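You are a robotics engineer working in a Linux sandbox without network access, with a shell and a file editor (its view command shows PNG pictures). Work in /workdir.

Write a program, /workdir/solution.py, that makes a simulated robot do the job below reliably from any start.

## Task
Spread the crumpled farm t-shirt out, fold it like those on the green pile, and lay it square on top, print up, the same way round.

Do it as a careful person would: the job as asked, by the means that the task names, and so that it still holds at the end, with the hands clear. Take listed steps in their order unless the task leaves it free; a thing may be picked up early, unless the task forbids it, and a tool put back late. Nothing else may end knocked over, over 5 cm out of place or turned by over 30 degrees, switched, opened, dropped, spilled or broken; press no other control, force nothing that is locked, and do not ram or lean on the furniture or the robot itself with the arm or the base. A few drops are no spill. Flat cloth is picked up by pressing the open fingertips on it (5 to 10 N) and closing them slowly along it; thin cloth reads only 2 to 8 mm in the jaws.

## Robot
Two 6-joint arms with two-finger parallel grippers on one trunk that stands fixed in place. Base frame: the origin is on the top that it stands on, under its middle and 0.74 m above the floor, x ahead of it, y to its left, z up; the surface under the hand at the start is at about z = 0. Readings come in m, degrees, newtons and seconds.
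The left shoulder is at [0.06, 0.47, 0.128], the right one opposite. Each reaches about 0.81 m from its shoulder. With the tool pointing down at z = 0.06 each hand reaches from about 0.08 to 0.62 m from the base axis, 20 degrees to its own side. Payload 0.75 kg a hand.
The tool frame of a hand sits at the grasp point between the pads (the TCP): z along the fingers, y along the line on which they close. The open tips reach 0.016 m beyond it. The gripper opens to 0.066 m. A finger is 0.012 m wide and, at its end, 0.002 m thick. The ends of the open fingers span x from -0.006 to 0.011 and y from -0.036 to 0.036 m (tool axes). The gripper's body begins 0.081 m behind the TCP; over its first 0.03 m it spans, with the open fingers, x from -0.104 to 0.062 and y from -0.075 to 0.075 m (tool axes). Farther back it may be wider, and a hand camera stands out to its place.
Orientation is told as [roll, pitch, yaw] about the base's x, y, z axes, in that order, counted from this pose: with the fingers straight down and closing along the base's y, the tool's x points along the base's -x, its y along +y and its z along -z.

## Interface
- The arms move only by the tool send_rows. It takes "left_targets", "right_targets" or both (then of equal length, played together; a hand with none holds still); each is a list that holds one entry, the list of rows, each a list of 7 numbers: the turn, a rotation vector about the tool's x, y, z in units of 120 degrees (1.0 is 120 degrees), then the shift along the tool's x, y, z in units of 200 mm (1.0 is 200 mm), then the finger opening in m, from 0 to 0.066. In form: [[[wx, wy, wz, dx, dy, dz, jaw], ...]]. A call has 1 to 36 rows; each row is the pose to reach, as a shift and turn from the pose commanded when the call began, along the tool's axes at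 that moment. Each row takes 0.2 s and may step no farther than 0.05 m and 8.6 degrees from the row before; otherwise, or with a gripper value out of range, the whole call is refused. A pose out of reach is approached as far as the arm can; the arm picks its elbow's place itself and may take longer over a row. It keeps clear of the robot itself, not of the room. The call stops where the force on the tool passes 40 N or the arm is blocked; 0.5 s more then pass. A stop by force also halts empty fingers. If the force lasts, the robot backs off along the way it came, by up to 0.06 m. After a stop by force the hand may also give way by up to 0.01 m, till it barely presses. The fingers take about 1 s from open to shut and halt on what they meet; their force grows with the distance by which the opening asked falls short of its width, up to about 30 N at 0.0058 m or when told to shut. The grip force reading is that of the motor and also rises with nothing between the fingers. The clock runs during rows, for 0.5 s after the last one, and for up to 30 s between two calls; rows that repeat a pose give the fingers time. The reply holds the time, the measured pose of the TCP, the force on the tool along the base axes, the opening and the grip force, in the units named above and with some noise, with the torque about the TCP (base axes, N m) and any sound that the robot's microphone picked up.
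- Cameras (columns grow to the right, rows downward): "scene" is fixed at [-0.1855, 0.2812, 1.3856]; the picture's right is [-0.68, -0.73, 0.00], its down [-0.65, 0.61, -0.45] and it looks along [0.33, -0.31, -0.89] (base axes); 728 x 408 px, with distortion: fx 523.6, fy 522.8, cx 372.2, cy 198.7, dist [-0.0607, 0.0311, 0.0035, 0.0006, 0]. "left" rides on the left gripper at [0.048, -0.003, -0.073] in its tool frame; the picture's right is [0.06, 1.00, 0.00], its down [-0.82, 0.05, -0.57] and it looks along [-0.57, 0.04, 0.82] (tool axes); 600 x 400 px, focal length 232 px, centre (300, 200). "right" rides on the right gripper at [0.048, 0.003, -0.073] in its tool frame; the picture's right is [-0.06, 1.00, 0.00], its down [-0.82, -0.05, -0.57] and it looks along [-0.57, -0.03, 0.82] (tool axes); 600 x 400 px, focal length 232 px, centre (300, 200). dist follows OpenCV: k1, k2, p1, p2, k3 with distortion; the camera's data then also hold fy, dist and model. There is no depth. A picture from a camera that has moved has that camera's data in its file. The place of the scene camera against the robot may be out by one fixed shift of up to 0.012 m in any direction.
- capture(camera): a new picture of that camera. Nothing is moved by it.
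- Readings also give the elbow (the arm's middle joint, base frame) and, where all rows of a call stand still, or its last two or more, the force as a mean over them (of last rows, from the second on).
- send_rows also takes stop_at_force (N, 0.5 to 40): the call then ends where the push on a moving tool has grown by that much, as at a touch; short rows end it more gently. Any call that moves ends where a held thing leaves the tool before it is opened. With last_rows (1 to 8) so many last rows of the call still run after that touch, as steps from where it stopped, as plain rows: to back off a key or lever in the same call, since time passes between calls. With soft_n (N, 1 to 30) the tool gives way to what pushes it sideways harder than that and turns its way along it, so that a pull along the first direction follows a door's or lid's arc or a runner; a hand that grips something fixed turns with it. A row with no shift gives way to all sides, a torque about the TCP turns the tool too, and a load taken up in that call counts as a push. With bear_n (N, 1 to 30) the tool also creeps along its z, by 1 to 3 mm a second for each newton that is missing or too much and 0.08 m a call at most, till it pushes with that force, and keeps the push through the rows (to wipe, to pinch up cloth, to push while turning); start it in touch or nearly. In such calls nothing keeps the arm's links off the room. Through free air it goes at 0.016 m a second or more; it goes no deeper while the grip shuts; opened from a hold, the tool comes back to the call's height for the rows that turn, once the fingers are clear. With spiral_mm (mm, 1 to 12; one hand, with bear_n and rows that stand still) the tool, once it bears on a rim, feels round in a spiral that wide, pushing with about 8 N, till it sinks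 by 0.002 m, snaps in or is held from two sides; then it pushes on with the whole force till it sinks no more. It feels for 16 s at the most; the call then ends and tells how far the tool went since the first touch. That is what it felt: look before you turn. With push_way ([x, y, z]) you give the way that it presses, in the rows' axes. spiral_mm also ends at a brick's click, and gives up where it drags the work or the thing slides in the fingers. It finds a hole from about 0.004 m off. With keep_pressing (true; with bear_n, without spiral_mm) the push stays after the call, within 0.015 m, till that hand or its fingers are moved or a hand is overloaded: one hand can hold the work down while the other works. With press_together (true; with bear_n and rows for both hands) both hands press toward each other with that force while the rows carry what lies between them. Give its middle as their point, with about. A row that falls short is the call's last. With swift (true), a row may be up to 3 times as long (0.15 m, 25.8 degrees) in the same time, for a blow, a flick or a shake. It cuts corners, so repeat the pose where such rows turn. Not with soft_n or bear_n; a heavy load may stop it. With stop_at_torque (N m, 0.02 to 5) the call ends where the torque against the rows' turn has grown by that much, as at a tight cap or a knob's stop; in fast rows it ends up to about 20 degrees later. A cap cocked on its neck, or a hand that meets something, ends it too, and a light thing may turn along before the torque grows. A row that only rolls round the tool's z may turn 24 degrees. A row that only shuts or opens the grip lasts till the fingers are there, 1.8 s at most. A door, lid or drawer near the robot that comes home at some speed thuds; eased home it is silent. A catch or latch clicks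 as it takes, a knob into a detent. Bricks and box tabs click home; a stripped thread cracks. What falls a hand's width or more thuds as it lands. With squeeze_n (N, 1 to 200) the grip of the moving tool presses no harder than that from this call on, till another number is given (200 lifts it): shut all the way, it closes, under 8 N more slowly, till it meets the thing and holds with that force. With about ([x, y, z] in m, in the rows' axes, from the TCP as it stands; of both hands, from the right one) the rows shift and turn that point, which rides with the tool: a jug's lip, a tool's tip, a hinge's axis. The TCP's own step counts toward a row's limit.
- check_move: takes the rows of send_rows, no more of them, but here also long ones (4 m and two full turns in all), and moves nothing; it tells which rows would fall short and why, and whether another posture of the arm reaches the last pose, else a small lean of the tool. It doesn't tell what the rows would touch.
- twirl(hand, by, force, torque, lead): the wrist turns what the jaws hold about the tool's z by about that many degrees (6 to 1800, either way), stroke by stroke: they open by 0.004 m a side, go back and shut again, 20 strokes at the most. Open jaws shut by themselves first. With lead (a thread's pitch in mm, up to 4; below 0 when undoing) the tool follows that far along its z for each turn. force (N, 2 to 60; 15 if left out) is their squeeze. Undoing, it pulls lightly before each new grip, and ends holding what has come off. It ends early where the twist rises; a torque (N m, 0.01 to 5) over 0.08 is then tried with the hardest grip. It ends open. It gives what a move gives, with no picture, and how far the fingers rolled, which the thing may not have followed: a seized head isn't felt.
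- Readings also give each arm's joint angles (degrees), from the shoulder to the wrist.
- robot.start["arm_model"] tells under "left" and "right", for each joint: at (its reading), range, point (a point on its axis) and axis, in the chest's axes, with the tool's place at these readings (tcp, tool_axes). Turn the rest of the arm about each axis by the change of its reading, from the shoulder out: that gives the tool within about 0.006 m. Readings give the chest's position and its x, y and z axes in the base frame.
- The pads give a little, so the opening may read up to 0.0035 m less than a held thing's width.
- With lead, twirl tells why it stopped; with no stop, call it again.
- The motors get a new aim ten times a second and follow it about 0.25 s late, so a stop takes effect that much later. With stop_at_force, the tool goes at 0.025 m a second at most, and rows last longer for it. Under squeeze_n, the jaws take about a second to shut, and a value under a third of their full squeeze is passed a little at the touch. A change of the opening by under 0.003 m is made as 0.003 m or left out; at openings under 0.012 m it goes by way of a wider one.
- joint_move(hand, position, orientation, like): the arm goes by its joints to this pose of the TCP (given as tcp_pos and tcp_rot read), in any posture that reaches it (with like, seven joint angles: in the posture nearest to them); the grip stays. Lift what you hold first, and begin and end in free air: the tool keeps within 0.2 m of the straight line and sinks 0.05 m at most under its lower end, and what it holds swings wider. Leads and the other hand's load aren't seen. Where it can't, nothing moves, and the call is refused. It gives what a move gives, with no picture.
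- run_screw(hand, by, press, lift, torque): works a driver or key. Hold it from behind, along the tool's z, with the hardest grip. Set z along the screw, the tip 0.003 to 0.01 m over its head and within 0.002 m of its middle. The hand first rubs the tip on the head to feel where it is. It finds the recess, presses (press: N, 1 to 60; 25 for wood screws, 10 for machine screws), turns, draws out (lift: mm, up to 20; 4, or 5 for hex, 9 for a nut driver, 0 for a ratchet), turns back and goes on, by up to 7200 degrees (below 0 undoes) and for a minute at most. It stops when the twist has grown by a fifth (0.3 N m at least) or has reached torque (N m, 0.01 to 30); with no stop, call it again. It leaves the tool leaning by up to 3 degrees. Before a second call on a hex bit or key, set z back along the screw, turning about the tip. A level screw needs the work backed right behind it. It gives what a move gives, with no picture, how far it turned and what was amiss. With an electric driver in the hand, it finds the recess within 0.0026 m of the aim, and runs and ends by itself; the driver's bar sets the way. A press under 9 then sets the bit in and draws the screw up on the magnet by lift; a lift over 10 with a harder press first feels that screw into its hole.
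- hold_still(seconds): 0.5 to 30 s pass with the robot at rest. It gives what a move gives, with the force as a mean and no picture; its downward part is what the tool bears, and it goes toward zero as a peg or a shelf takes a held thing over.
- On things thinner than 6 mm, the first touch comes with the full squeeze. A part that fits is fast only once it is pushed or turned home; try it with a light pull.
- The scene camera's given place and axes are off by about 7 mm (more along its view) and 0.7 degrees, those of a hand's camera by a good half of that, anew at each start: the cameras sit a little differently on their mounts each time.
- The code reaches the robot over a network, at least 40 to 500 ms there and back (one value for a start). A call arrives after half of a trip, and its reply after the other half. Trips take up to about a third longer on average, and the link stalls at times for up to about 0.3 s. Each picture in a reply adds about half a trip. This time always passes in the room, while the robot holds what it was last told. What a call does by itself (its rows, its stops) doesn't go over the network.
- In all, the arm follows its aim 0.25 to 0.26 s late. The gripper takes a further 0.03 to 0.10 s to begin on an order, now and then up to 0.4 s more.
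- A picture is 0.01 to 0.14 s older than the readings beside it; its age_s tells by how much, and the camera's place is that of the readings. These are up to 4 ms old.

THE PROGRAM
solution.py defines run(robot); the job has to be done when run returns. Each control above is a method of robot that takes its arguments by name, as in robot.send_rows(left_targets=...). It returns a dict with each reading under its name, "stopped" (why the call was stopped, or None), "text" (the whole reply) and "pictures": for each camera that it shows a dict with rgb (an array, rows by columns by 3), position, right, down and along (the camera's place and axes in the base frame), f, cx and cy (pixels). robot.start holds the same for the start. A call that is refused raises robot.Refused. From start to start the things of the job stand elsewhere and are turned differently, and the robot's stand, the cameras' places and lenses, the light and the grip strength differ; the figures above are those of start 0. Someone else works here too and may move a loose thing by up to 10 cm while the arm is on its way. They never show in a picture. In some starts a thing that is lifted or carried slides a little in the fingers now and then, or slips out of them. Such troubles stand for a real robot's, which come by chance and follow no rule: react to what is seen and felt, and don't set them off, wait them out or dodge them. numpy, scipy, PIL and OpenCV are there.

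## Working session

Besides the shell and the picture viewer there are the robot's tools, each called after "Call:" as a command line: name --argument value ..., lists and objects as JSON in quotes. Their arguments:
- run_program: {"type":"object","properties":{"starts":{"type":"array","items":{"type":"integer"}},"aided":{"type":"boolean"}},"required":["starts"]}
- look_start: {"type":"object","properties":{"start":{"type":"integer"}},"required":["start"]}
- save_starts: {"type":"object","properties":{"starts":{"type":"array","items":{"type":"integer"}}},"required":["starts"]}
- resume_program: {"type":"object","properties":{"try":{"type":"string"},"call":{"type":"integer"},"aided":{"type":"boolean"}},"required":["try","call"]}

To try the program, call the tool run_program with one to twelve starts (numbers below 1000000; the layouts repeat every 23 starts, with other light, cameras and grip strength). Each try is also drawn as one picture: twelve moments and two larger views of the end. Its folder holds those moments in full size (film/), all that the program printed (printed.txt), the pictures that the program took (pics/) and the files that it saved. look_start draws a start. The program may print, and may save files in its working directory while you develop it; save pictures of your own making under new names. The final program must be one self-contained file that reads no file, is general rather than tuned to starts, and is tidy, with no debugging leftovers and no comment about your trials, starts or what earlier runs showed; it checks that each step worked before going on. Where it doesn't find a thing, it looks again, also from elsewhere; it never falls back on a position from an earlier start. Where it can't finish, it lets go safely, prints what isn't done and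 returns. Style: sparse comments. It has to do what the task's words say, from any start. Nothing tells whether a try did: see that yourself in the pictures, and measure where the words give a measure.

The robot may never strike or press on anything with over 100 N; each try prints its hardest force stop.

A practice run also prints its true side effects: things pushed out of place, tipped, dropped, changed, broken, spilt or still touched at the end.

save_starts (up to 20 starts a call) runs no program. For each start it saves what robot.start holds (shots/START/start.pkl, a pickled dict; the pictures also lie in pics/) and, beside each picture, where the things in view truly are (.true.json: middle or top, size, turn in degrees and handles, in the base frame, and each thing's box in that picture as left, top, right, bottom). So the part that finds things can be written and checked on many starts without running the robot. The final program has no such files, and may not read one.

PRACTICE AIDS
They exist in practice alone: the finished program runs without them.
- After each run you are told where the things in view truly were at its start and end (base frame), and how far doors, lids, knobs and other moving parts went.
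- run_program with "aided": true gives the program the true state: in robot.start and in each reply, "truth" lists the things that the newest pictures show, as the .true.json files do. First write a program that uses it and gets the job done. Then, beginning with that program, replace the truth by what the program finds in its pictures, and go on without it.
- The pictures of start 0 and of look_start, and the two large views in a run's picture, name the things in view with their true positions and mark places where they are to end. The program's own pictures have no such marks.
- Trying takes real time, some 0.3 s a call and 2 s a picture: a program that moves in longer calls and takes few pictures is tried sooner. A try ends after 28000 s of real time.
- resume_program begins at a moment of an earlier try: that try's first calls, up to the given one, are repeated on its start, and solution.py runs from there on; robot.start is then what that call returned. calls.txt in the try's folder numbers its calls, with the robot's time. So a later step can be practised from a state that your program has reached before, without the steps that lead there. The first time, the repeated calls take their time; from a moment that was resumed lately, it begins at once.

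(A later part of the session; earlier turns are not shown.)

```bash
cd /workdir && cat dev/c_hands.py dev/d_shape.py dev/dbg.py
```

```text
def tips(mask, sharper=140, span=0.03):
    """Corners of a silhouette as (place, inward direction, angle)."""
    ring, n = outline(mask), int(span / 0.002)
    a, b = np.roll(ring, n, 0) - ring, np.roll(ring, -n, 0) - ring
    angle = np.degrees(np.arctan2(b[:, 0] * a[:, 1] - b[:, 1] * a[:, 0], (a * b).sum(1))) % 360
    found = np.where((angle == ndimage.minimum_filter1d(angle, 21, mode="wrap")) & (angle < sharper))[0]
    return [(ring[i], unit(unit(a[i]) + unit(b[i])), angle[i]) for i in found]


def find_wall(pic):
    """How far ahead the bright table top ends."""
    rgb, seen = from_above(pic, 0.0)
    band = abs(GRID[0, :, 1] - 0.05) < 0.25
    light = np.log(rgb[:, band].sum(-1) + 20)
    drop = (light[4:] - light[:-4]) * (seen[4:, band] & seen[:-4, band])
    drop = np.percentile(ndimage.maximum_filter1d(drop, 3, axis=0), 35, axis=1)
    ahead = GRID[2:-2, 0, 0]
    return ahead[np.argmax(drop * (ahead > 0.45))]


def lobes(mask, radius=0.04):
    """Flaps that stand out from a heap, biggest first, in the form of tips."""
    beyond = ndimage.distance_transform_edt(~grown(grown(mask, -radius), radius)) * CELL * mask
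    labels, n = ndimage.label(beyond > 0.004)
    sizes, corners = ndimage.sum(beyond, labels, range(1, n + 1)), tips(mask, 170)
    ends = [GRID[ndimage.maximum_position(beyond, labels, i + 1)] for i in np.argsort(-sizes)]
    return [min(corners, key=lambda t: length(t[0] - end)) for end in ends]


class Grip:
    """A pinch: its pose on the map, how wide the fingers start, and which way the hand creeps as they shut."""

    def __init__(self, hand, spot, room, opening, creep):
        self.hand, self.pose, self.room, self.opening, self.creep = hand, spot, room, opening, creep
        self.xy = spot[:2] + creep
        self.yaw = spot[YAW]


class Worker:
    """Looks and pinches. Places are those of the scene camera's map; `shift` takes them to a hand's readings."""

    PARK = {"left": pose((0.27, 0.55), 0.2, 20, 0, 0), "right": pose((0.31, -0.45), 0.2, 5, 0, 0)}

    def __init__(self, robot):
        self.arms = Arms(robot, 0.6)
        self.look()
        self.wall = find_wall(self.view.pic)
        self.arms.wall = {h: self.wall for h in HANDS}
        self.shift = {h: np.zeros(2) for h in HANDS}
        self.shift_known = set()

    def look(self, z=0.004):
        self.view = View(self.arms.picture("scene"), z)
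        return self.view

    def at(self, hand, xy, z, toward=None, **more):
        """A pose over a place on the map; `toward` is the way the fingertips lean (degrees along x and y)."""
        xy = np.asarray(xy[:2]) + self.shift[hand]
        if toward is not None:
            more.update(lean=outward(hand, xy) @ toward, side=left_of(outward(hand, xy)) @ toward)
        return pose(xy, z, **more)

    def place(self, hand):
        return self.arms.aim[hand][:2] - self.shift[hand]

    def grip(self, hand, xy, yaws, slack=0, opening=0.045, creep=(0, 0), dip=(0, 0)):
        """The roomiest pinch at one of the yaws, give or take `slack`. Its fingertips are level but for `dip`."""
        spot = self.at(hand, xy, 0.018, jaw=0)
        out = outward(hand, spot)
        turn, lean, yaw = (a.ravel() for a in np.meshgrid(np.linspace(-slack, slack, 2 * int(slack // 8) + 1),
                                                          np.arange(-52, 53, 4), yaws))
        roll = wrap(yaw + turn - heading(out))
        poses = np.tile(spot, (len(turn), 1))
        poses[:, YAW] = heading(out) + roll
        toward = lean[:, None] * direction(poses[:, YAW]) + dip
        poses[:, LEAN], poses[:, SIDE] = toward @ out, toward @ left_of(out)
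        other = self.arms.aim[OTHER[hand]]
        room = np.min([clearance(hand, poses + pose((0, 0), dz, 0, 0, 0, 0), self.arms.wall[hand], other)
                       for dz in (0, 0.045)], axis=0)
        best = np.argmax(4000 * room.clip(None, 0.018) - 0.4 * abs(lean) - 15 * abs(turn) / (slack + 1)
                         - 0.05 * abs(roll) - 99 * (abs(roll) > 140))
        poses[best, :2] = xy
        return Grip(hand, poses[best], room[best], opening, np.asarray(creep, float))

    def sight(self, hand, xy):
        """Matches the hand camera's silhouette round xy to the scene camera's, and so renews the hand's shift."""
        close = View(self.arms.picture(hand), self.view.z)
        guess = xy + self.shift[hand]
        reach = 22 if hand not in self.shift_known else 13
        weight = close.seen & ~grown(close.dark, 0.004)
        weight = weight * np.exp(-(length(GRID - guess) / 0.06) ** 2)
        c, r = np.round(to_cell(guess)).astype(int)
        n = 50
        patch = np.pad(((close.cloth * 2.0 - 1) * weight).astype(np.float32), n)[r:r + 2 * n + 1, c:c + 2 * n + 1]
        c, r = np.round(to_cell(xy)).astype(int)
        scene = ((self.view.cloth * 2.0 - 1) * ~self.view.dark).astype(np.float32)
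        m = n + reach
        match = cv2.matchTemplate(np.pad(scene, m)[r:r + 2 * m + 1, c:c + 2 * m + 1], patch, cv2.TM_CCORR)
        match /= max(np.abs(patch).sum(), 1.0)
        steps = np.arange(-reach, reach + 1)
        cost = 0.03 * (steps[:, None] ** 2 + steps ** 2) / reach ** 2
        j, i = np.unravel_index((match - cost).argmax(), match.shape)
        share = (patch > 0) * patch
        good = match[j, i] > 0.75 and share.sum() > 25
        log("   sight", hand, np.round(self.shift[hand], 3), CELL * np.array([steps[j], steps[i]]), match[j, i].round(2), share.sum().round())  # DBG
        if good:
            self.shift[hand] = self.shift[hand] + CELL * np.array([steps[j], steps[i]])
            self.shift_known.add(hand)
            for h in HANDS:
                if h not in self.shift_known:
                    self.shift[h] = self.shift[hand].copy()
                self.arms.wall[h] = self.wall + self.shift[h][0]
        return good

    def pinch(self, grip, thick=0.0):
        arms, h = self.arms, grip.hand
        log("   grip", h, grip.pose.round(3).tolist(), grip.room.round(3))  # DBG
        if grip.room < -0.004:
            raise Trouble("the cloth is out of reach")

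        def over(z, by=0.0):
            return {h: self.at(h, grip.pose[:2] + by, z + thick, yaw=grip.yaw, lean=grip.pose[LEAN], side=grip.pose[SIDE],
                               jaw=grip.opening)}
        fingers = orientation(h, over(0)[h])[:2, 2]
        arms.go(over(0.095, -0.06 * fingers), over(0.06))
        self.sight(h, grip.pose[:2])
        by = -0.016 * fingers - (arms.measured(h) - arms.aim[h])[:2].clip(-0.01, 0.01)
        arms.go(over(0.05, by), over(0.022, by), exact=True)
        shut = [{h: pose(jaw=0)}]
        if grip.creep.any():
            shut = [{h: pose(arms.aim[h][:2] + grip.creep, jaw=0), "rows": 4}, {h: pose(), "rows": 5}]
        down = (orientation(h, arms.aim[h]).T @ -UP).tolist()
        arms.go({h: pose(), "rows": 6 if thick else 4}, *shut, exact=True, bear_n=6, push_way=down, squeeze_n=28)
        self.check([h])
        return grip.xy

    def check(self, hands):
        if not all(self.arms.holds(h) for h in hands):
            raise Trouble("the cloth is not in the fingers")

    def let_go(self, hands, opening=0.04, sweep=None):
        """Opens and draws back. With `sweep` ({hand: shift}) the opening fingers first move that way."""
        arms = self.arms
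        legs = [{h: pose(jaw=opening) for h in hands}]
        spots = {h: arms.aim[h][:3] for h in hands}
        if sweep:
            spots = {h: spots[h] + [*sweep[h], 0.004] for h in hands}
            legs.append({**{h: pose(spots[h], spots[h][2]) for h in hands}, "rows": 2})
        away = {h: spots[h] - (0.01 if sweep else 0.03) * orientation(h, arms.aim[h])[:, 2] + 0.03 * UP for h in hands}
        arms.go(*legs, {h: pose(away[h], away[h][2]) for h in hands}, exact=True)

    def drawn_back(self, hand, z):
        p = self.arms.aim[hand]
        return pose((min(p[0], self.arms.wall[hand] - 0.22), p[1]), max(p[2], z), side=0)

    def park(self, hands=HANDS):
        self.arms.go({h: self.drawn_back(h, 0.11) for h in hands}, {h: self.PARK[h] for h in hands}, anyway=True)

    def lay(self, starts, ends, depth, last=0.028, **turning):
        """Legs that lay cloth, hanging `depth` below the hands, down and draw it out.

        `turning` gives parts of the pose as {hand: (shares of the way, values)}."""
        return [{h: self.at(h, starts[h] + t * (np.asarray(ends[h]) - starts[h]), last + (depth - last) * (1 - t) ** 0.65,
                            **{name: np.interp(t, *v[h]) for name, v in turning.items()})
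                 for h in starts} for t in (0, 0.25, 0.5, 0.7, 0.87, 0.97, 1)]


# Half a t-shirt, from the middle of the hem round to the neck: along its axis, across it.
HALF_SHIRT = np.array([[0, 0], [0, 0.156], [0.258, 0.156], [0.26, 0.2], [0.335, 0.245], [0.43, 0.048], [0.422, 0]])
SHIRT = np.vstack([HALF_SHIRT, HALF_SHIRT[-2:0:-1] * [1, -1]])
CORNERS = SHIRT[[1, -1, 4, -4]]
HEM, SLEEVES = [0, 1], [2, 3]


def drawn(*polygons):
    mask = np.zeros(MAP_SHAPE, np.uint8)
    for polygon in polygons:
        cv2.fillPoly(mask, [np.round(to_cell(polygon) * 16).astype(np.int32)], 1, shift=4)
    return mask > 0


def overlap(a, b):
    return (a & b).sum() / max((a | b).sum(), 1)


class Frame:
    """Coordinates along and across a direction on the table."""

    def __init__(self, origin, angle):
        self.origin, self.angle = np.asarray(origin, float), angle
        self.along = direction(angle)
        self.across = left_of(self.along)

    def table(self, uv):
        return self.origin + np.asarray(uv) @ [self.along, self.across]

    def own(self, xy):
        return (np.asarray(xy) - self.origin) @ np.transpose([self.along, self.across])


def fit_flat(mask, angles=range(0, 360, 10)):
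    """The frame of the flat t-shirt that fits the silhouette best, and how well it does."""
    ring, model = outline(mask, 0.004), resampled(SHIRT, 0.002)
    tree, middle = cKDTree(model), GRID[mask].mean(0)
    starts = [Frame(middle - 0.225 * direction(a), a) for a in angles]
    first = max(starts, key=lambda f: overlap(drawn(f.table(SHIRT)), mask))
    found = optimize.least_squares(lambda q: tree.query(Frame(q[:2], q[2]).own(ring))[0], [*first.origin, first.angle],
                                   x_scale=[0.01, 0.01, 2], loss="cauchy", f_scale=0.004).x
    frame = Frame(found[:2], found[2])
    return frame, overlap(drawn(frame.table(SHIRT)), mask)


def fit_box(mask):
    """The rectangle that most of the outline follows: its frame, pointing ahead, and its half sizes."""
    ring = outline(mask, 0.004)
    middle, _, angle = cv2.minAreaRect(ring.astype(np.float32))
    first = Frame(middle, wrap(angle, 90))
    found = optimize.least_squares(lambda q: (abs(Frame(q[:2], q[2]).own(ring)) - q[3:]).max(1),
                                   [*middle, first.angle, *abs(first.own(ring)).max(0)],
                                   x_scale=[0.01, 0.01, 2, 0.01, 0.01], loss="cauchy", f_scale=0.004).x
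    return Frame(found[:2], found[2]), found[3:]


def folded_along(angle, offset):
    """The t-shirt's two parts and its corners once it is folded on a line, as places along and off that line."""
    line = Frame([0.225, 0] + offset * direction(angle + 90), angle)
    edge = line.own(resampled(SHIRT, 0.008))
    parts = [np.stack([edge[:, 0], (side * edge[:, 1]).clip(0)], -1)[side * edge[:, 1] > -0.008] for side in (1, -1)]
    corners = line.own(CORNERS)
    return parts, np.stack([corners[:, 0], abs(corners[:, 1])], -1), corners[:, 1] < 0


def coarse(polygons, middle):
    image = np.zeros((62, 80), np.uint8)
    for polygon in polygons:
        if len(polygon) > 2:
            cv2.fillPoly(image, [np.round((polygon - [middle - 0.4, -0.04]) * 1600).astype(np.int32)], 1, shift=4)
    return image


def centred(polygons):
    """A coarse picture of the polygons, with their middle at the picture's, and where that middle was."""
    guess = np.vstack(polygons)[:, 0].mean()
    middle = guess + 0.01 * (np.nonzero(coarse(polygons, guess))[1].mean() - 40)
    return coarse(polygons, middle).ravel().astype(np.float32), middle


class FoldedShapes:
    """Silhouettes of the t-shirt with one straight fold, to tell which corner lies where."""

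    def __init__(self):
        self.folds = [folded_along(a, d) for a in range(0, 360, 5) for d in np.arange(0, 0.25, 0.012)]
        images, self.middles = zip(*(centred(parts) for parts, _, _ in self.folds))
        self.images = np.array(images)

    def fit(self, mask):
        """Overlap of the best shape, the places of CORNERS in it, and which of them lie clear of the other part."""
        ring, best = outline(mask, 0.004), (0.0,)
        hull = cv2.approxPolyDP(cv2.convexHull(ring.astype(np.float32)), 0.012, True)[:, 0]
        for a, b in zip(hull, np.roll(hull, -1, 0)):
            if length(b - a) < 0.2:
                continue
            for turn in (-4, 0, 4):
                line = Frame((a + b) / 2, heading(b - a) + turn)
                for inset in (0.005, -0.005):
                    image, middle = centred([line.own(ring) - [0, inset]])
                    shared = self.images @ image
                    scores = shared / (self.images.sum(1) + image.sum() - shared)
                    i = scores.argmax()
                    if scores[i] > best[0]:
                        best = scores[i], i, Frame(line.table([middle - self.middles[i], inset]), line.angle)
        if len(best) == 1:
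            return 0.0, None, None
        score, i, line = best
        parts, corners, in_second = self.folds[i]
        clear = [c[1] < 0.04 or len(parts[1 - k]) < 3
                 or cv2.pointPolygonTest(parts[1 - k].astype(np.float32), tuple(map(float, c)), True) < -0.02
                 for c, k in zip(corners, in_second.astype(int))]
        log("   parts", [len(p) for p in parts]); self.parts = [line.table(p) for p in parts if len(p) > 2]  # DBG
        return score, line.table(corners), np.array(clear)

import json, time, pickle
_T0 = time.time()
_LOG = open("log.txt", "w")
_N = [0]
def log(*a):
    print(*a, file=_LOG, flush=True)

def _shirt(r):
    for t in r.get("truth", []) or []:
        if t["name"] == "green farm t-shirt":
            return t

class Spy:
    def __init__(self, robot):
        self.r = robot; self.start = robot.start; self.Refused = robot.Refused; self.n = 0; self.truth = _shirt(robot.start); self.recs = []
    def __getattr__(self, name):
        f = getattr(self.r, name)
        def call(**kw):
            r = f(**kw); self.n += 1
            if name == "capture":
                t = _shirt(r); self.truth = t or self.truth
                log(f"#{self.n} pic {kw['camera']} t={r.get('clock')}", (t["own_corners"], t["neck"], t["lies_open"], t["top_z"]) if t else "")
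                self.recs.append(dict(n=self.n, cam=kw["camera"], truth=r.get("truth"), pos=[float(v) for v in r["pictures"][kw["camera"]]["position"]]))
                json.dump(self.recs, open("recs.json", "w"))
            elif name != "check_move":
                s = f"#{self.n} {name} t={r['clock']} wall={time.time()-_T0:.0f} stop={r['stopped']} {[k for k in kw if 'targets' not in k]}"
                for h in HANDS:
                    if h + "_targets" in kw or kw.get("hand") == h:
                        s += f" | {h[0]} p={r[h+'_tcp_pos']} r={r[h+'_tcp_rot']} F={r[h+'_force']} w={r[h+'_grip_width']} g={r[h+'_grasp_force']}"
                odd = [l for l in r["text"].split("\n") if not l.startswith(("left", "right", "clock", "chest"))]
                log(s, odd or "")
            return r
        return call

def snap(view, name, pts=(), lines=(), box=(0.0, 0.66, -0.36, 0.58)):
    im = (view.rgb[..., ::-1] * 170).clip(0, 255).astype(np.uint8)
    im = cv2.resize(im, None, fx=2, fy=2, interpolation=cv2.INTER_CUBIC)
    cols = [(0, 0, 255), (255, 0, 0), (0, 255, 255), (255, 0, 255)]
    for i, l in enumerate(lines):
        cv2.polylines(im, [np.round(to_cell(l) * 2 + 0.5).astype(np.int32)], False, cols[i % 4], 1)
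    for i, p in enumerate(pts):
        cv2.circle(im, tuple(np.round(to_cell(np.array(p)[:2]) * 2 + 0.5).astype(int).tolist()), 5, cols[i % 4], 2)
    (c0, r0), (c1, r1) = (to_cell([box[1], box[3]]) * 2).astype(int), (to_cell([box[0], box[2]]) * 2).astype(int)
    _N[0] += 1
    cv2.imwrite(f"s{_N[0]:02d}_{name}.jpg", im[r0:r1, c0:c1])

_STARTS = [[0.2827, 0.4086, 0.3268], [0.2822, 0.3097, 0.3283], [0.2551, 0.3329, 0.3665], [0.3997, 0.4234, 0.2874], [0.344, 0.3819, 0.312], [0.3464, 0.3976, 0.3312], [0.2958, 0.3428, 0.3305], [0.3935, 0.4332, 0.2906], [0.3269, 0.4933, 0.2903], [0.2907, 0.3016, 0.2899], [0.2982, 0.4026, 0.3396], [0.3291, 0.3873, 0.2619]]
def variant(robot):
    return int(length(np.array(_STARTS) - robot.start["left_tcp_pos"]).argmin())
```

```bash
cd /workdir && cat dev/e7.py; cat build.sh setvar.py
```

```text
MID = 0.15
HALF = 0.092
SIDE_OF = {"left": 1, "right": -1}

def shirt_mask(W, z=0.004):
    W.look(z)
    m = W.view.cloth & ~W.pile
    lab, n = ndimage.label(grown(grown(m, -0.003), 0.003))
    return lab == 1 + np.argmax(np.bincount(lab.ravel())[1:])

def mark(W, name, extra=(), lines=()):
    snap(W.view, name, [], list(lines) + [np.array([t[0], t[0] + 0.04 * t[1]]) for t in extra])

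def boxline(f, half):
    return f.table(np.array([[1, 1], [1, -1], [-1, -1], [-1, 1], [1, 1]]) * half)

def tip_grip(W, h, t, inset=0.013, opening=0.045, yaw=None, slack=45):
    yaw = heading(t[1]) if yaw is None else yaw
    for s in (slack, 90):
        g = W.grip(h, t[0] + inset * t[1], [yaw, yaw + 180], s, opening)
        if g.room > 0.002: break
    return g

def edge_grip(W, h, edge, inward, yaws, bite=0.017, opening=0.036, slack=0, dip=0):
    return W.grip(h, edge + (bite - opening / 2) * inward, yaws, slack, opening, opening / 2 * inward, dip * inward)

def pinch_sides(W, edges, yaw, thick=0.0, **k):
    A = W.arms
    inward = unit(edges["left"] - edges["right"])
    yaws = [heading(inward) - 90 + yaw]
    r = W.pinch(edge_grip(W, "right", edges["right"], inward, yaws, **k), thick)
    if length(edges["left"] - edges["right"]) < 0.25:
        p = A.aim["right"]
        A.go({"right": pose(p[:2] - 0.005 * inward, p[2] + 0.004, lean=max(p[LEAN], 28))})
    return length(W.pinch(edge_grip(W, "left", edges["left"], -inward, yaws, **k), thick) - r)

def pair(x, d, y=MID):
    return {h: np.array([x, y + s * d / 2]) for h, s in SIDE_OF.items()}

def both(W, places, z, **k):
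    return {h: W.at(h, places[h], z, **{n: v[h] if isinstance(v, dict) else v for n, v in k.items()}) for h in HANDS}

def stretch_lay(W, tl, tr, d, top):
    A = W.arms
    W.pinch(tip_grip(W, "right", tr)); W.pinch(tip_grip(W, "left", tl))
    yaw = {"left": np.clip(A.aim["left"][YAW], -110, 20), "right": np.clip(A.aim["right"][YAW], 40, 130)}
    A.go({h: W.drawn_back(h, 0.12) for h in HANDS}, both(W, pair(0.25, d, 0.14), 0.39, lean=20, yaw=yaw))
    while d < top:
        d += 0.02
        A.go(both(W, pair(0.25, d, 0.14), 0.39))
        F = (A.now["right_force"][1] - A.now["left_force"][1]) / 2
        if F > 5.2:
            d -= 0.02
            break
    log(f"   STRETCH d={d:.3f}")
    A.go(both(W, pair(0.16, d, 0.14), 0.39), {"left": pose(), "rows": 4}, *W.lay(pair(0.16, d, 0.14), pair(0.46, d, 0.14), 0.28), step=0.033)
    W.let_go(HANDS); W.park()

def hem_lay(W, cl, cr):
    A = W.arms
    up = -left_of(unit(cl - cr))
    pinch_sides(W, {"left": cl + 0.014 * up, "right": cr + 0.014 * up}, 180, slack=8)
    d, x0, x1 = 0.292, 0.065, 0.515
    half = {"left": -90, "right": 90}
    A.go({h: pose(z=0.12) for h in HANDS}, both(W, pair(0.25, d), 0.475, lean=20, side=0, yaw=half))
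    hang = [both(W, pair(x0, d), 0.475), {"left": pose(), "rows": 4}]
    legs = W.lay(pair(x0, d), pair(x1, d), 0.41, yaw={h: ([0.87, 1], [half[h], 0.1 * half[h]]) for h in HANDS})
    if V["lay"] == 1:
        A.go(both(W, pair(0.08, d), 0.475), both(W, pair(0.12, d), 0.39), both(W, pair(0.34, d), 0.385), both(W, pair(0.3, d), 0.49))
    if V["lay"] == 2:
        A.go(*hang, step=0.033)
        A.go(*legs, step=0.11, swift=True)
    else:
        A.go(*hang, *legs, step=0.033)
    W.let_go(HANDS, 0.03, {h: [0, 0.012 * s] for h, s in SIDE_OF.items()}); W.park()

def draw_out(W, g):
    A = W.arms
    W.pinch(g)
    a, b = np.array([0.35, 0.52]), np.array([0.35, -0.02])
    legs = W.lay({"left": a}, {"left": b}, 0.48, lean={"left": ([0, 1], [50, 0])})
    A.go({"left": W.drawn_back("left", 0.15)}, {"left": W.at("left", (0.33, 0.33), 0.45, lean=30, yaw=-40)}, {"left": W.at("left", a, 0.58, lean=60)}, {"left": pose(), "rows": 5}, *legs, step=0.042)
    W.let_go(["left"]); W.park()
    T = tips(shirt_mask(W))
    tr, tl = min(T, key=lambda t: length(t[0] - b)), max(T, key=lambda t: length(t[0] - b))
    mark(W, "line", [tl, tr])
    stretch_lay(W, tl, tr, min(length(tl[0] - tr[0]) - 0.01, 0.48), 0.53)

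def spread(W):
    shapes = FoldedShapes()
    for k in range(8):
        try:
            m = shirt_mask(W); T = tips(m); ring = outline(m)
            frame, fit = fit_flat(m, range(160, 201, 10))
            q, C, clear = shapes.fit(m)
            log("state", round(fit, 2), round(frame.angle), round(q, 2), clear, (W.view.orange & m).sum())
            first = lobes(m)
            if fit > 0.77 and abs(wrap(frame.angle - 180)) < 20:
                mark(W, "flat", [], [frame.table(np.vstack([SHIRT, SHIRT[:1]]))])
                if (W.view.orange & m).sum() < 30: return frame
                first = [min(T, key=lambda t: length(t[0] - frame.table(CORNERS[3])))]
            elif q > 0.82:
                near = [min(T, key=lambda t: length(t[0] - c)) for c in C]
                err = np.array([length(t[0] - c) for t, c in zip(near, C)])
                edge = np.linspace(near[0][0], near[1][0], 9)
                straight = cKDTree(ring).query(edge)[0].max() < 0.025 and 0.26 < length(edge[0] - edge[-1]) < 0.35
                log("err", np.round(err, 3), straight)
                two = HEM if clear[HEM].all() and err[HEM].max() < 0.04 and straight else SLEEVES if clear[SLEEVES].all() and err[SLEEVES].max() < 0.07 else None
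                if two:
                    tl, tr = sorted([near[i] for i in two], key=lambda t: -t[0][1])
                    mark(W, "laid", [tl, tr], shapes.parts)
                    hem_lay(W, tl[0], tr[0]) if two is HEM else stretch_lay(W, tl, tr, 0.43, 0.465)
                    continue
                first = [near[i] for i in (2, 3, 0, 1) if clear[i] and err[i] < 0.03] + first
            t = next(t for t in first if tip_grip(W, "left", t).room > 0)
            mark(W, "heap", [t])
            draw_out(W, tip_grip(W, "left", t))
        except Trouble as e:
            log("trouble", e)
            W.let_go(HANDS); W.park()

def outermost(frame, m, side, u0, u1, slant=0.0):
    uv = frame.own(outline(m)); uv = uv[(uv[:, 0] > u0) & (uv[:, 0] < u1)]
    return uv[(side * uv[:, 1] + slant * uv[:, 0]).argmax()]

def safely(W, f, *a, **k):
    try:
        f(W, *a, **k)
        return True
    except Trouble as e:
        log("trouble", e); W.let_go(HANDS); W.park()

def untuck(W, frame, side, uv):
    A, h = W.arms, "left"
    out = side * frame.across
    missing = 0.245 - abs(uv[1])
    g = tip_grip(W, h, (frame.table(uv), -out), inset=0.009, opening=0.034, slack=16)
    W.pinch(g)
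    A.go({h: W.at(h, g.xy - 0.02 * out, missing + 0.045)}, {h: pose(), "rows": 4}, {h: W.at(h, g.xy - 0.03 * out, missing + 0.005)},
         {h: W.at(h, g.xy - (0.03 + missing) * out, 0.034)}, step=0.025)
    W.let_go([h], 0.03); W.park([h])

def pull_out(W, frame, side, uv):
    A, h = W.arms, "left"
    out = side * frame.across
    g = tip_grip(W, h, (frame.table(uv), -out), inset=0.009, opening=0.034, slack=16)
    W.pinch(g)
    goal = frame.table([uv[0], side * np.interp(uv[0], [0.26, 0.33, 0.36], [0.2, 0.24, 0.21])])
    A.go({h: W.at(h, (g.xy + goal) / 2, 0.055)}, {h: W.at(h, goal, 0.04)}, {h: W.at(h, goal, 0.026)}, step=0.025)
    W.let_go([h], 0.03, {h: 0.008 * out}); W.park([h])

def sleeves(W, frame):
    m = shirt_mask(W)
    for side in (1, -1):
        uv = outermost(frame, m, side, 0.27, 0.37)
        log("sleeve", side, uv.round(3))
        if abs(uv[1]) < 0.185:
            uv = outermost(frame, m, side, 0.3, 0.33)
            safely(W, untuck, frame, side, uv)
            m = shirt_mask(W); mark(W, "untuck")
            uv = outermost(frame, m, side, 0.27, 0.37)
        if abs(uv[1]) < 0.218:
            safely(W, pull_out, frame, side, uv)
            m = shirt_mask(W); mark(W, "pull")
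    frame, fit = fit_flat(m, [frame.angle]); log("FLAT", round(fit, 2))
    return frame

def turn_over(W, g, end, roll=0):
    A, h = W.arms, "left"
    W.pinch(g)
    way, reach = unit(end - g.xy), length(end - g.xy)
    out = outward(h, g.xy + W.shift[h])
    first = g.pose[LEAN] * out + g.pose[SIDE] * left_of(out)
    legs = []
    for a in np.radians(np.arange(30, 181, 30)):
        t = (1 - np.cos(a)) / 2
        legs.append({h: W.at(h, g.xy + t * reach * way, 0.02 + 0.012 * t + 0.4 * reach * np.sin(a), yaw=g.yaw + t * roll,
                             toward=(1 - t) * first - t * (0 if roll else 40) * way)})
    A.go(*legs, step=0.03)
    W.let_go([h], 0.026, {h: (0.006 if roll else 0.022) * way}); W.park([h])

def side_folds(W, frame):
    box = [frame.table([[0, -HALF], [0.43, -HALF], [0.43, HALF], [0, HALF], [0, -HALF]])]
    m = shirt_mask(W)
    for side in (1, -1):
        out = side * frame.across
        for part in ("sleeve", "hem", "rest", "rest"):
            uv = outermost(frame, m, side, *{"sleeve": (0.27, 0.37), "hem": (-0.03, 0.08, -0.6), "rest": (-0.03, 0.42)}[part])
            v = abs(uv[1]); log("   side", side, part, uv.round(3))
            if v < HALF + (0.022 if part == "rest" else 0.012): continue
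            roll = 0
            if part == "hem" and V["corner"]:
                g = edge_grip(W, "left", frame.table(uv) - 0.012 * out, frame.along, [frame.angle - 270], slack=24)
                end = frame.table([0.017, side * (2 * HALF - 0.156 + 0.012)])
                if side < 0: roll = 180
            elif part == "hem":
                g = tip_grip(W, "left", (frame.table(uv), unit(frame.along - out)), inset=0.01, opening=0.034, yaw=frame.angle + 90, slack=32)
                end = frame.table([0.008, side * (2 * HALF - 0.156 + 0.008)])
            else:
                g = tip_grip(W, "left", (frame.table(uv), -out), inset=0.009, opening=0.034, slack=16)
                end = frame.table([uv[0], side * (2 * HALF - v + 0.009)])
            safely(W, turn_over, g, end, roll)
            m = shirt_mask(W); mark(W, "fold", [], box)

def side_edges(m, box, u):
    uv = box.own(outline(m)); band = uv[abs(uv[:, 0] - u) < 0.008]
    return {h: box.table([u, np.median(band[s * band[:, 1] > 0, 1])]) for h, s in SIDE_OF.items()}

def half_fold(W):
    A = W.arms
    m = shirt_mask(W, 0.007); box, half = fit_box(m)
    uv = box.own(outline(m)); neck = uv[:, 0].min()
    log("STRIP", box.origin.round(3), round(box.angle, 1), (2 * half).round(3), neck.round(3))
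    GAP = 0.042
    d = pinch_sides(W, side_edges(m, box, neck + GAP), 180 if V["roll"] else 0, 0.006, bite=0.018, slack=8, dip=4) + 0.006
    def line(u): return {h: box.table([u, s * d / 2]) for h, s in SIDE_OF.items()}
    turn = {h: -s * V["roll"] for h, s in SIDE_OF.items()}
    A.go(both(W, line(neck + GAP + 0.02), 0.1, lean=28), both(W, line(neck + GAP), 0.255, yaw={h: box.angle + 90 * turn[h] for h in HANDS}, lean=30, side=0), step=0.03)
    m = shirt_mask(W); uv = box.own(GRID[m]); hem = np.percentile(uv[abs(uv[:, 1]) < 0.06, 0], 99.5)
    mark(W, "lifted", [], [boxline(box, half), box.table([[hem, -0.1], [hem, 0.1]])])
    end = hem - GAP + V["over"]
    A.go(*W.lay(line(neck + GAP), line(end), 0.255, 0.042, yaw={h: ([0.3, 1], [box.angle + 90 * turn[h], box.angle]) for h in HANDS})[1:], step=0.025)
    W.let_go(HANDS, 0.03, {h: 0.012 * s * box.across for h, s in SIDE_OF.items()}); W.park()
    m = shirt_mask(W, 0.012); box, half = fit_box(m)
    log("PACKET", box.origin.round(3), round(box.angle, 1), (2 * half).round(3))
    mark(W, "half", [], [boxline(box, half)])

def transfer(W):
    A = W.arms
    m = shirt_mask(W, 0.012); box, half = fit_box(m)
    pm = View(W.view.pic, 0.04).cloth & View(W.view.pic, 0.004).cloth & W.pile
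    pile, size = fit_box(pm)
    log("PILE", pile.origin.round(3), round(pile.angle, 1), (2 * size).round(3))
    way = 1 if V["end"] else -1
    u = half[0] - 0.04 if way > 0 else 0.024 - half[0]
    d = pinch_sides(W, side_edges(m, box, u), 0, 0.016, bite=0.024, opening=0.038, slack=8, dip=14) + 0.004
    for h in HANDS: A.picture(h)
    def line(f, u): return {h: f.table([u, s * d / 2]) for h, s in SIDE_OF.items()}
    hang = half[0] + abs(u)
    u0 = max(-way * (half[0] - 0.012), 0.075 - pile.origin[0])
    high = 0.042 + hang + 0.05
    A.go(both(W, line(box, u - way * 0.03), 0.13, lean=28), both(W, line(box, -way * (half[0] - 0.02)), hang + 0.02), both(W, line(box, -way * (half[0] - 0.02)), high), step=0.03)
    mark_view(W, "hang")
    lean = {"left": 40, "right": -15}
    A.go(both(W, line(Frame([pile.origin[0] + 0.03, pile.origin[1]], pile.angle), max(u0, 0)), high, yaw=pile.angle, lean=lean, side=0), both(W, line(pile, u0), high), {"left": pose(), "rows": 5}, step=0.03)
    mark_view(W, "over")
    A.go(*W.lay(line(pile, u0), line(pile, u), 0.042 + hang + 0.005, 0.074), step=0.022)
    for h in HANDS: A.picture(h)
    W.let_go(HANDS, 0.034, {h: 0.012 * s * pile.across for h, s in SIDE_OF.items()})
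    A.go({h: pose(z=0.16) for h in HANDS}, anyway=True); W.park()
    W.look(0.055); mark(W, "done", [], [boxline(pile, size)])

def mark_view(W, name):
    cv2.imwrite(f"t_{name}.jpg", W.arms.picture("scene")["rgb"][..., ::-1])

V = {}
def run(robot):
    robot = Spy(robot)
    W = Worker(robot); A = W.arms
    pm = [m for m in W.view.pieces() if GRID[m][:, 1].mean() < -0.1][0]
    W.pile = grown(pm, 0.006)
    k = variant(robot)
    V.update(lay=k % 3, corner=k // 3 % 2, roll=int(k % 4 != 3), end=k // 6 % 2); V["over"] = 0.008 if V["end"] else 0.024
    log("variant", k, V)
    frame = spread(W)
    if frame:
        frame = sleeves(W, frame)
        side_folds(W, frame)
        (safely(W, half_fold) or safely(W, half_fold)) and (safely(W, transfer) or safely(W, transfer))
#!/bin/bash
cd /workdir; cat dev/a_arms.py dev/b_view.py dev/c_hands.py dev/d_shape.py dev/dbg.py "$@" > solution.py
import sys,pickle,re
T=[pickle.load(open(f'/workdir/shots/{s}/start.pkl','rb'))['left_tcp_pos'] for s in sys.argv[1:]]
s=open('dev/dbg.py').read().split('\n_STARTS')[0]
s+=f'\n_STARTS = {T}\ndef variant(robot):\n    return int(length(np.array(_STARTS) - robot.start["left_tcp_pos"]).argmin())\n\n'
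open('dev/dbg.py','w').write(s)
```

```bash
cd /workdir && python3 setvar.py 0 1 2 3 4 5 6 9 10 13 15 17 && ./build.sh dev/e7.py && python3 -c "import solution" && echo ok; rm -f log.txt; nproc; free -g | head -2
```

```text
ok
2
               total        used        free      shared  buff/cache   available
Mem:               3           0           3           0           0           3
```

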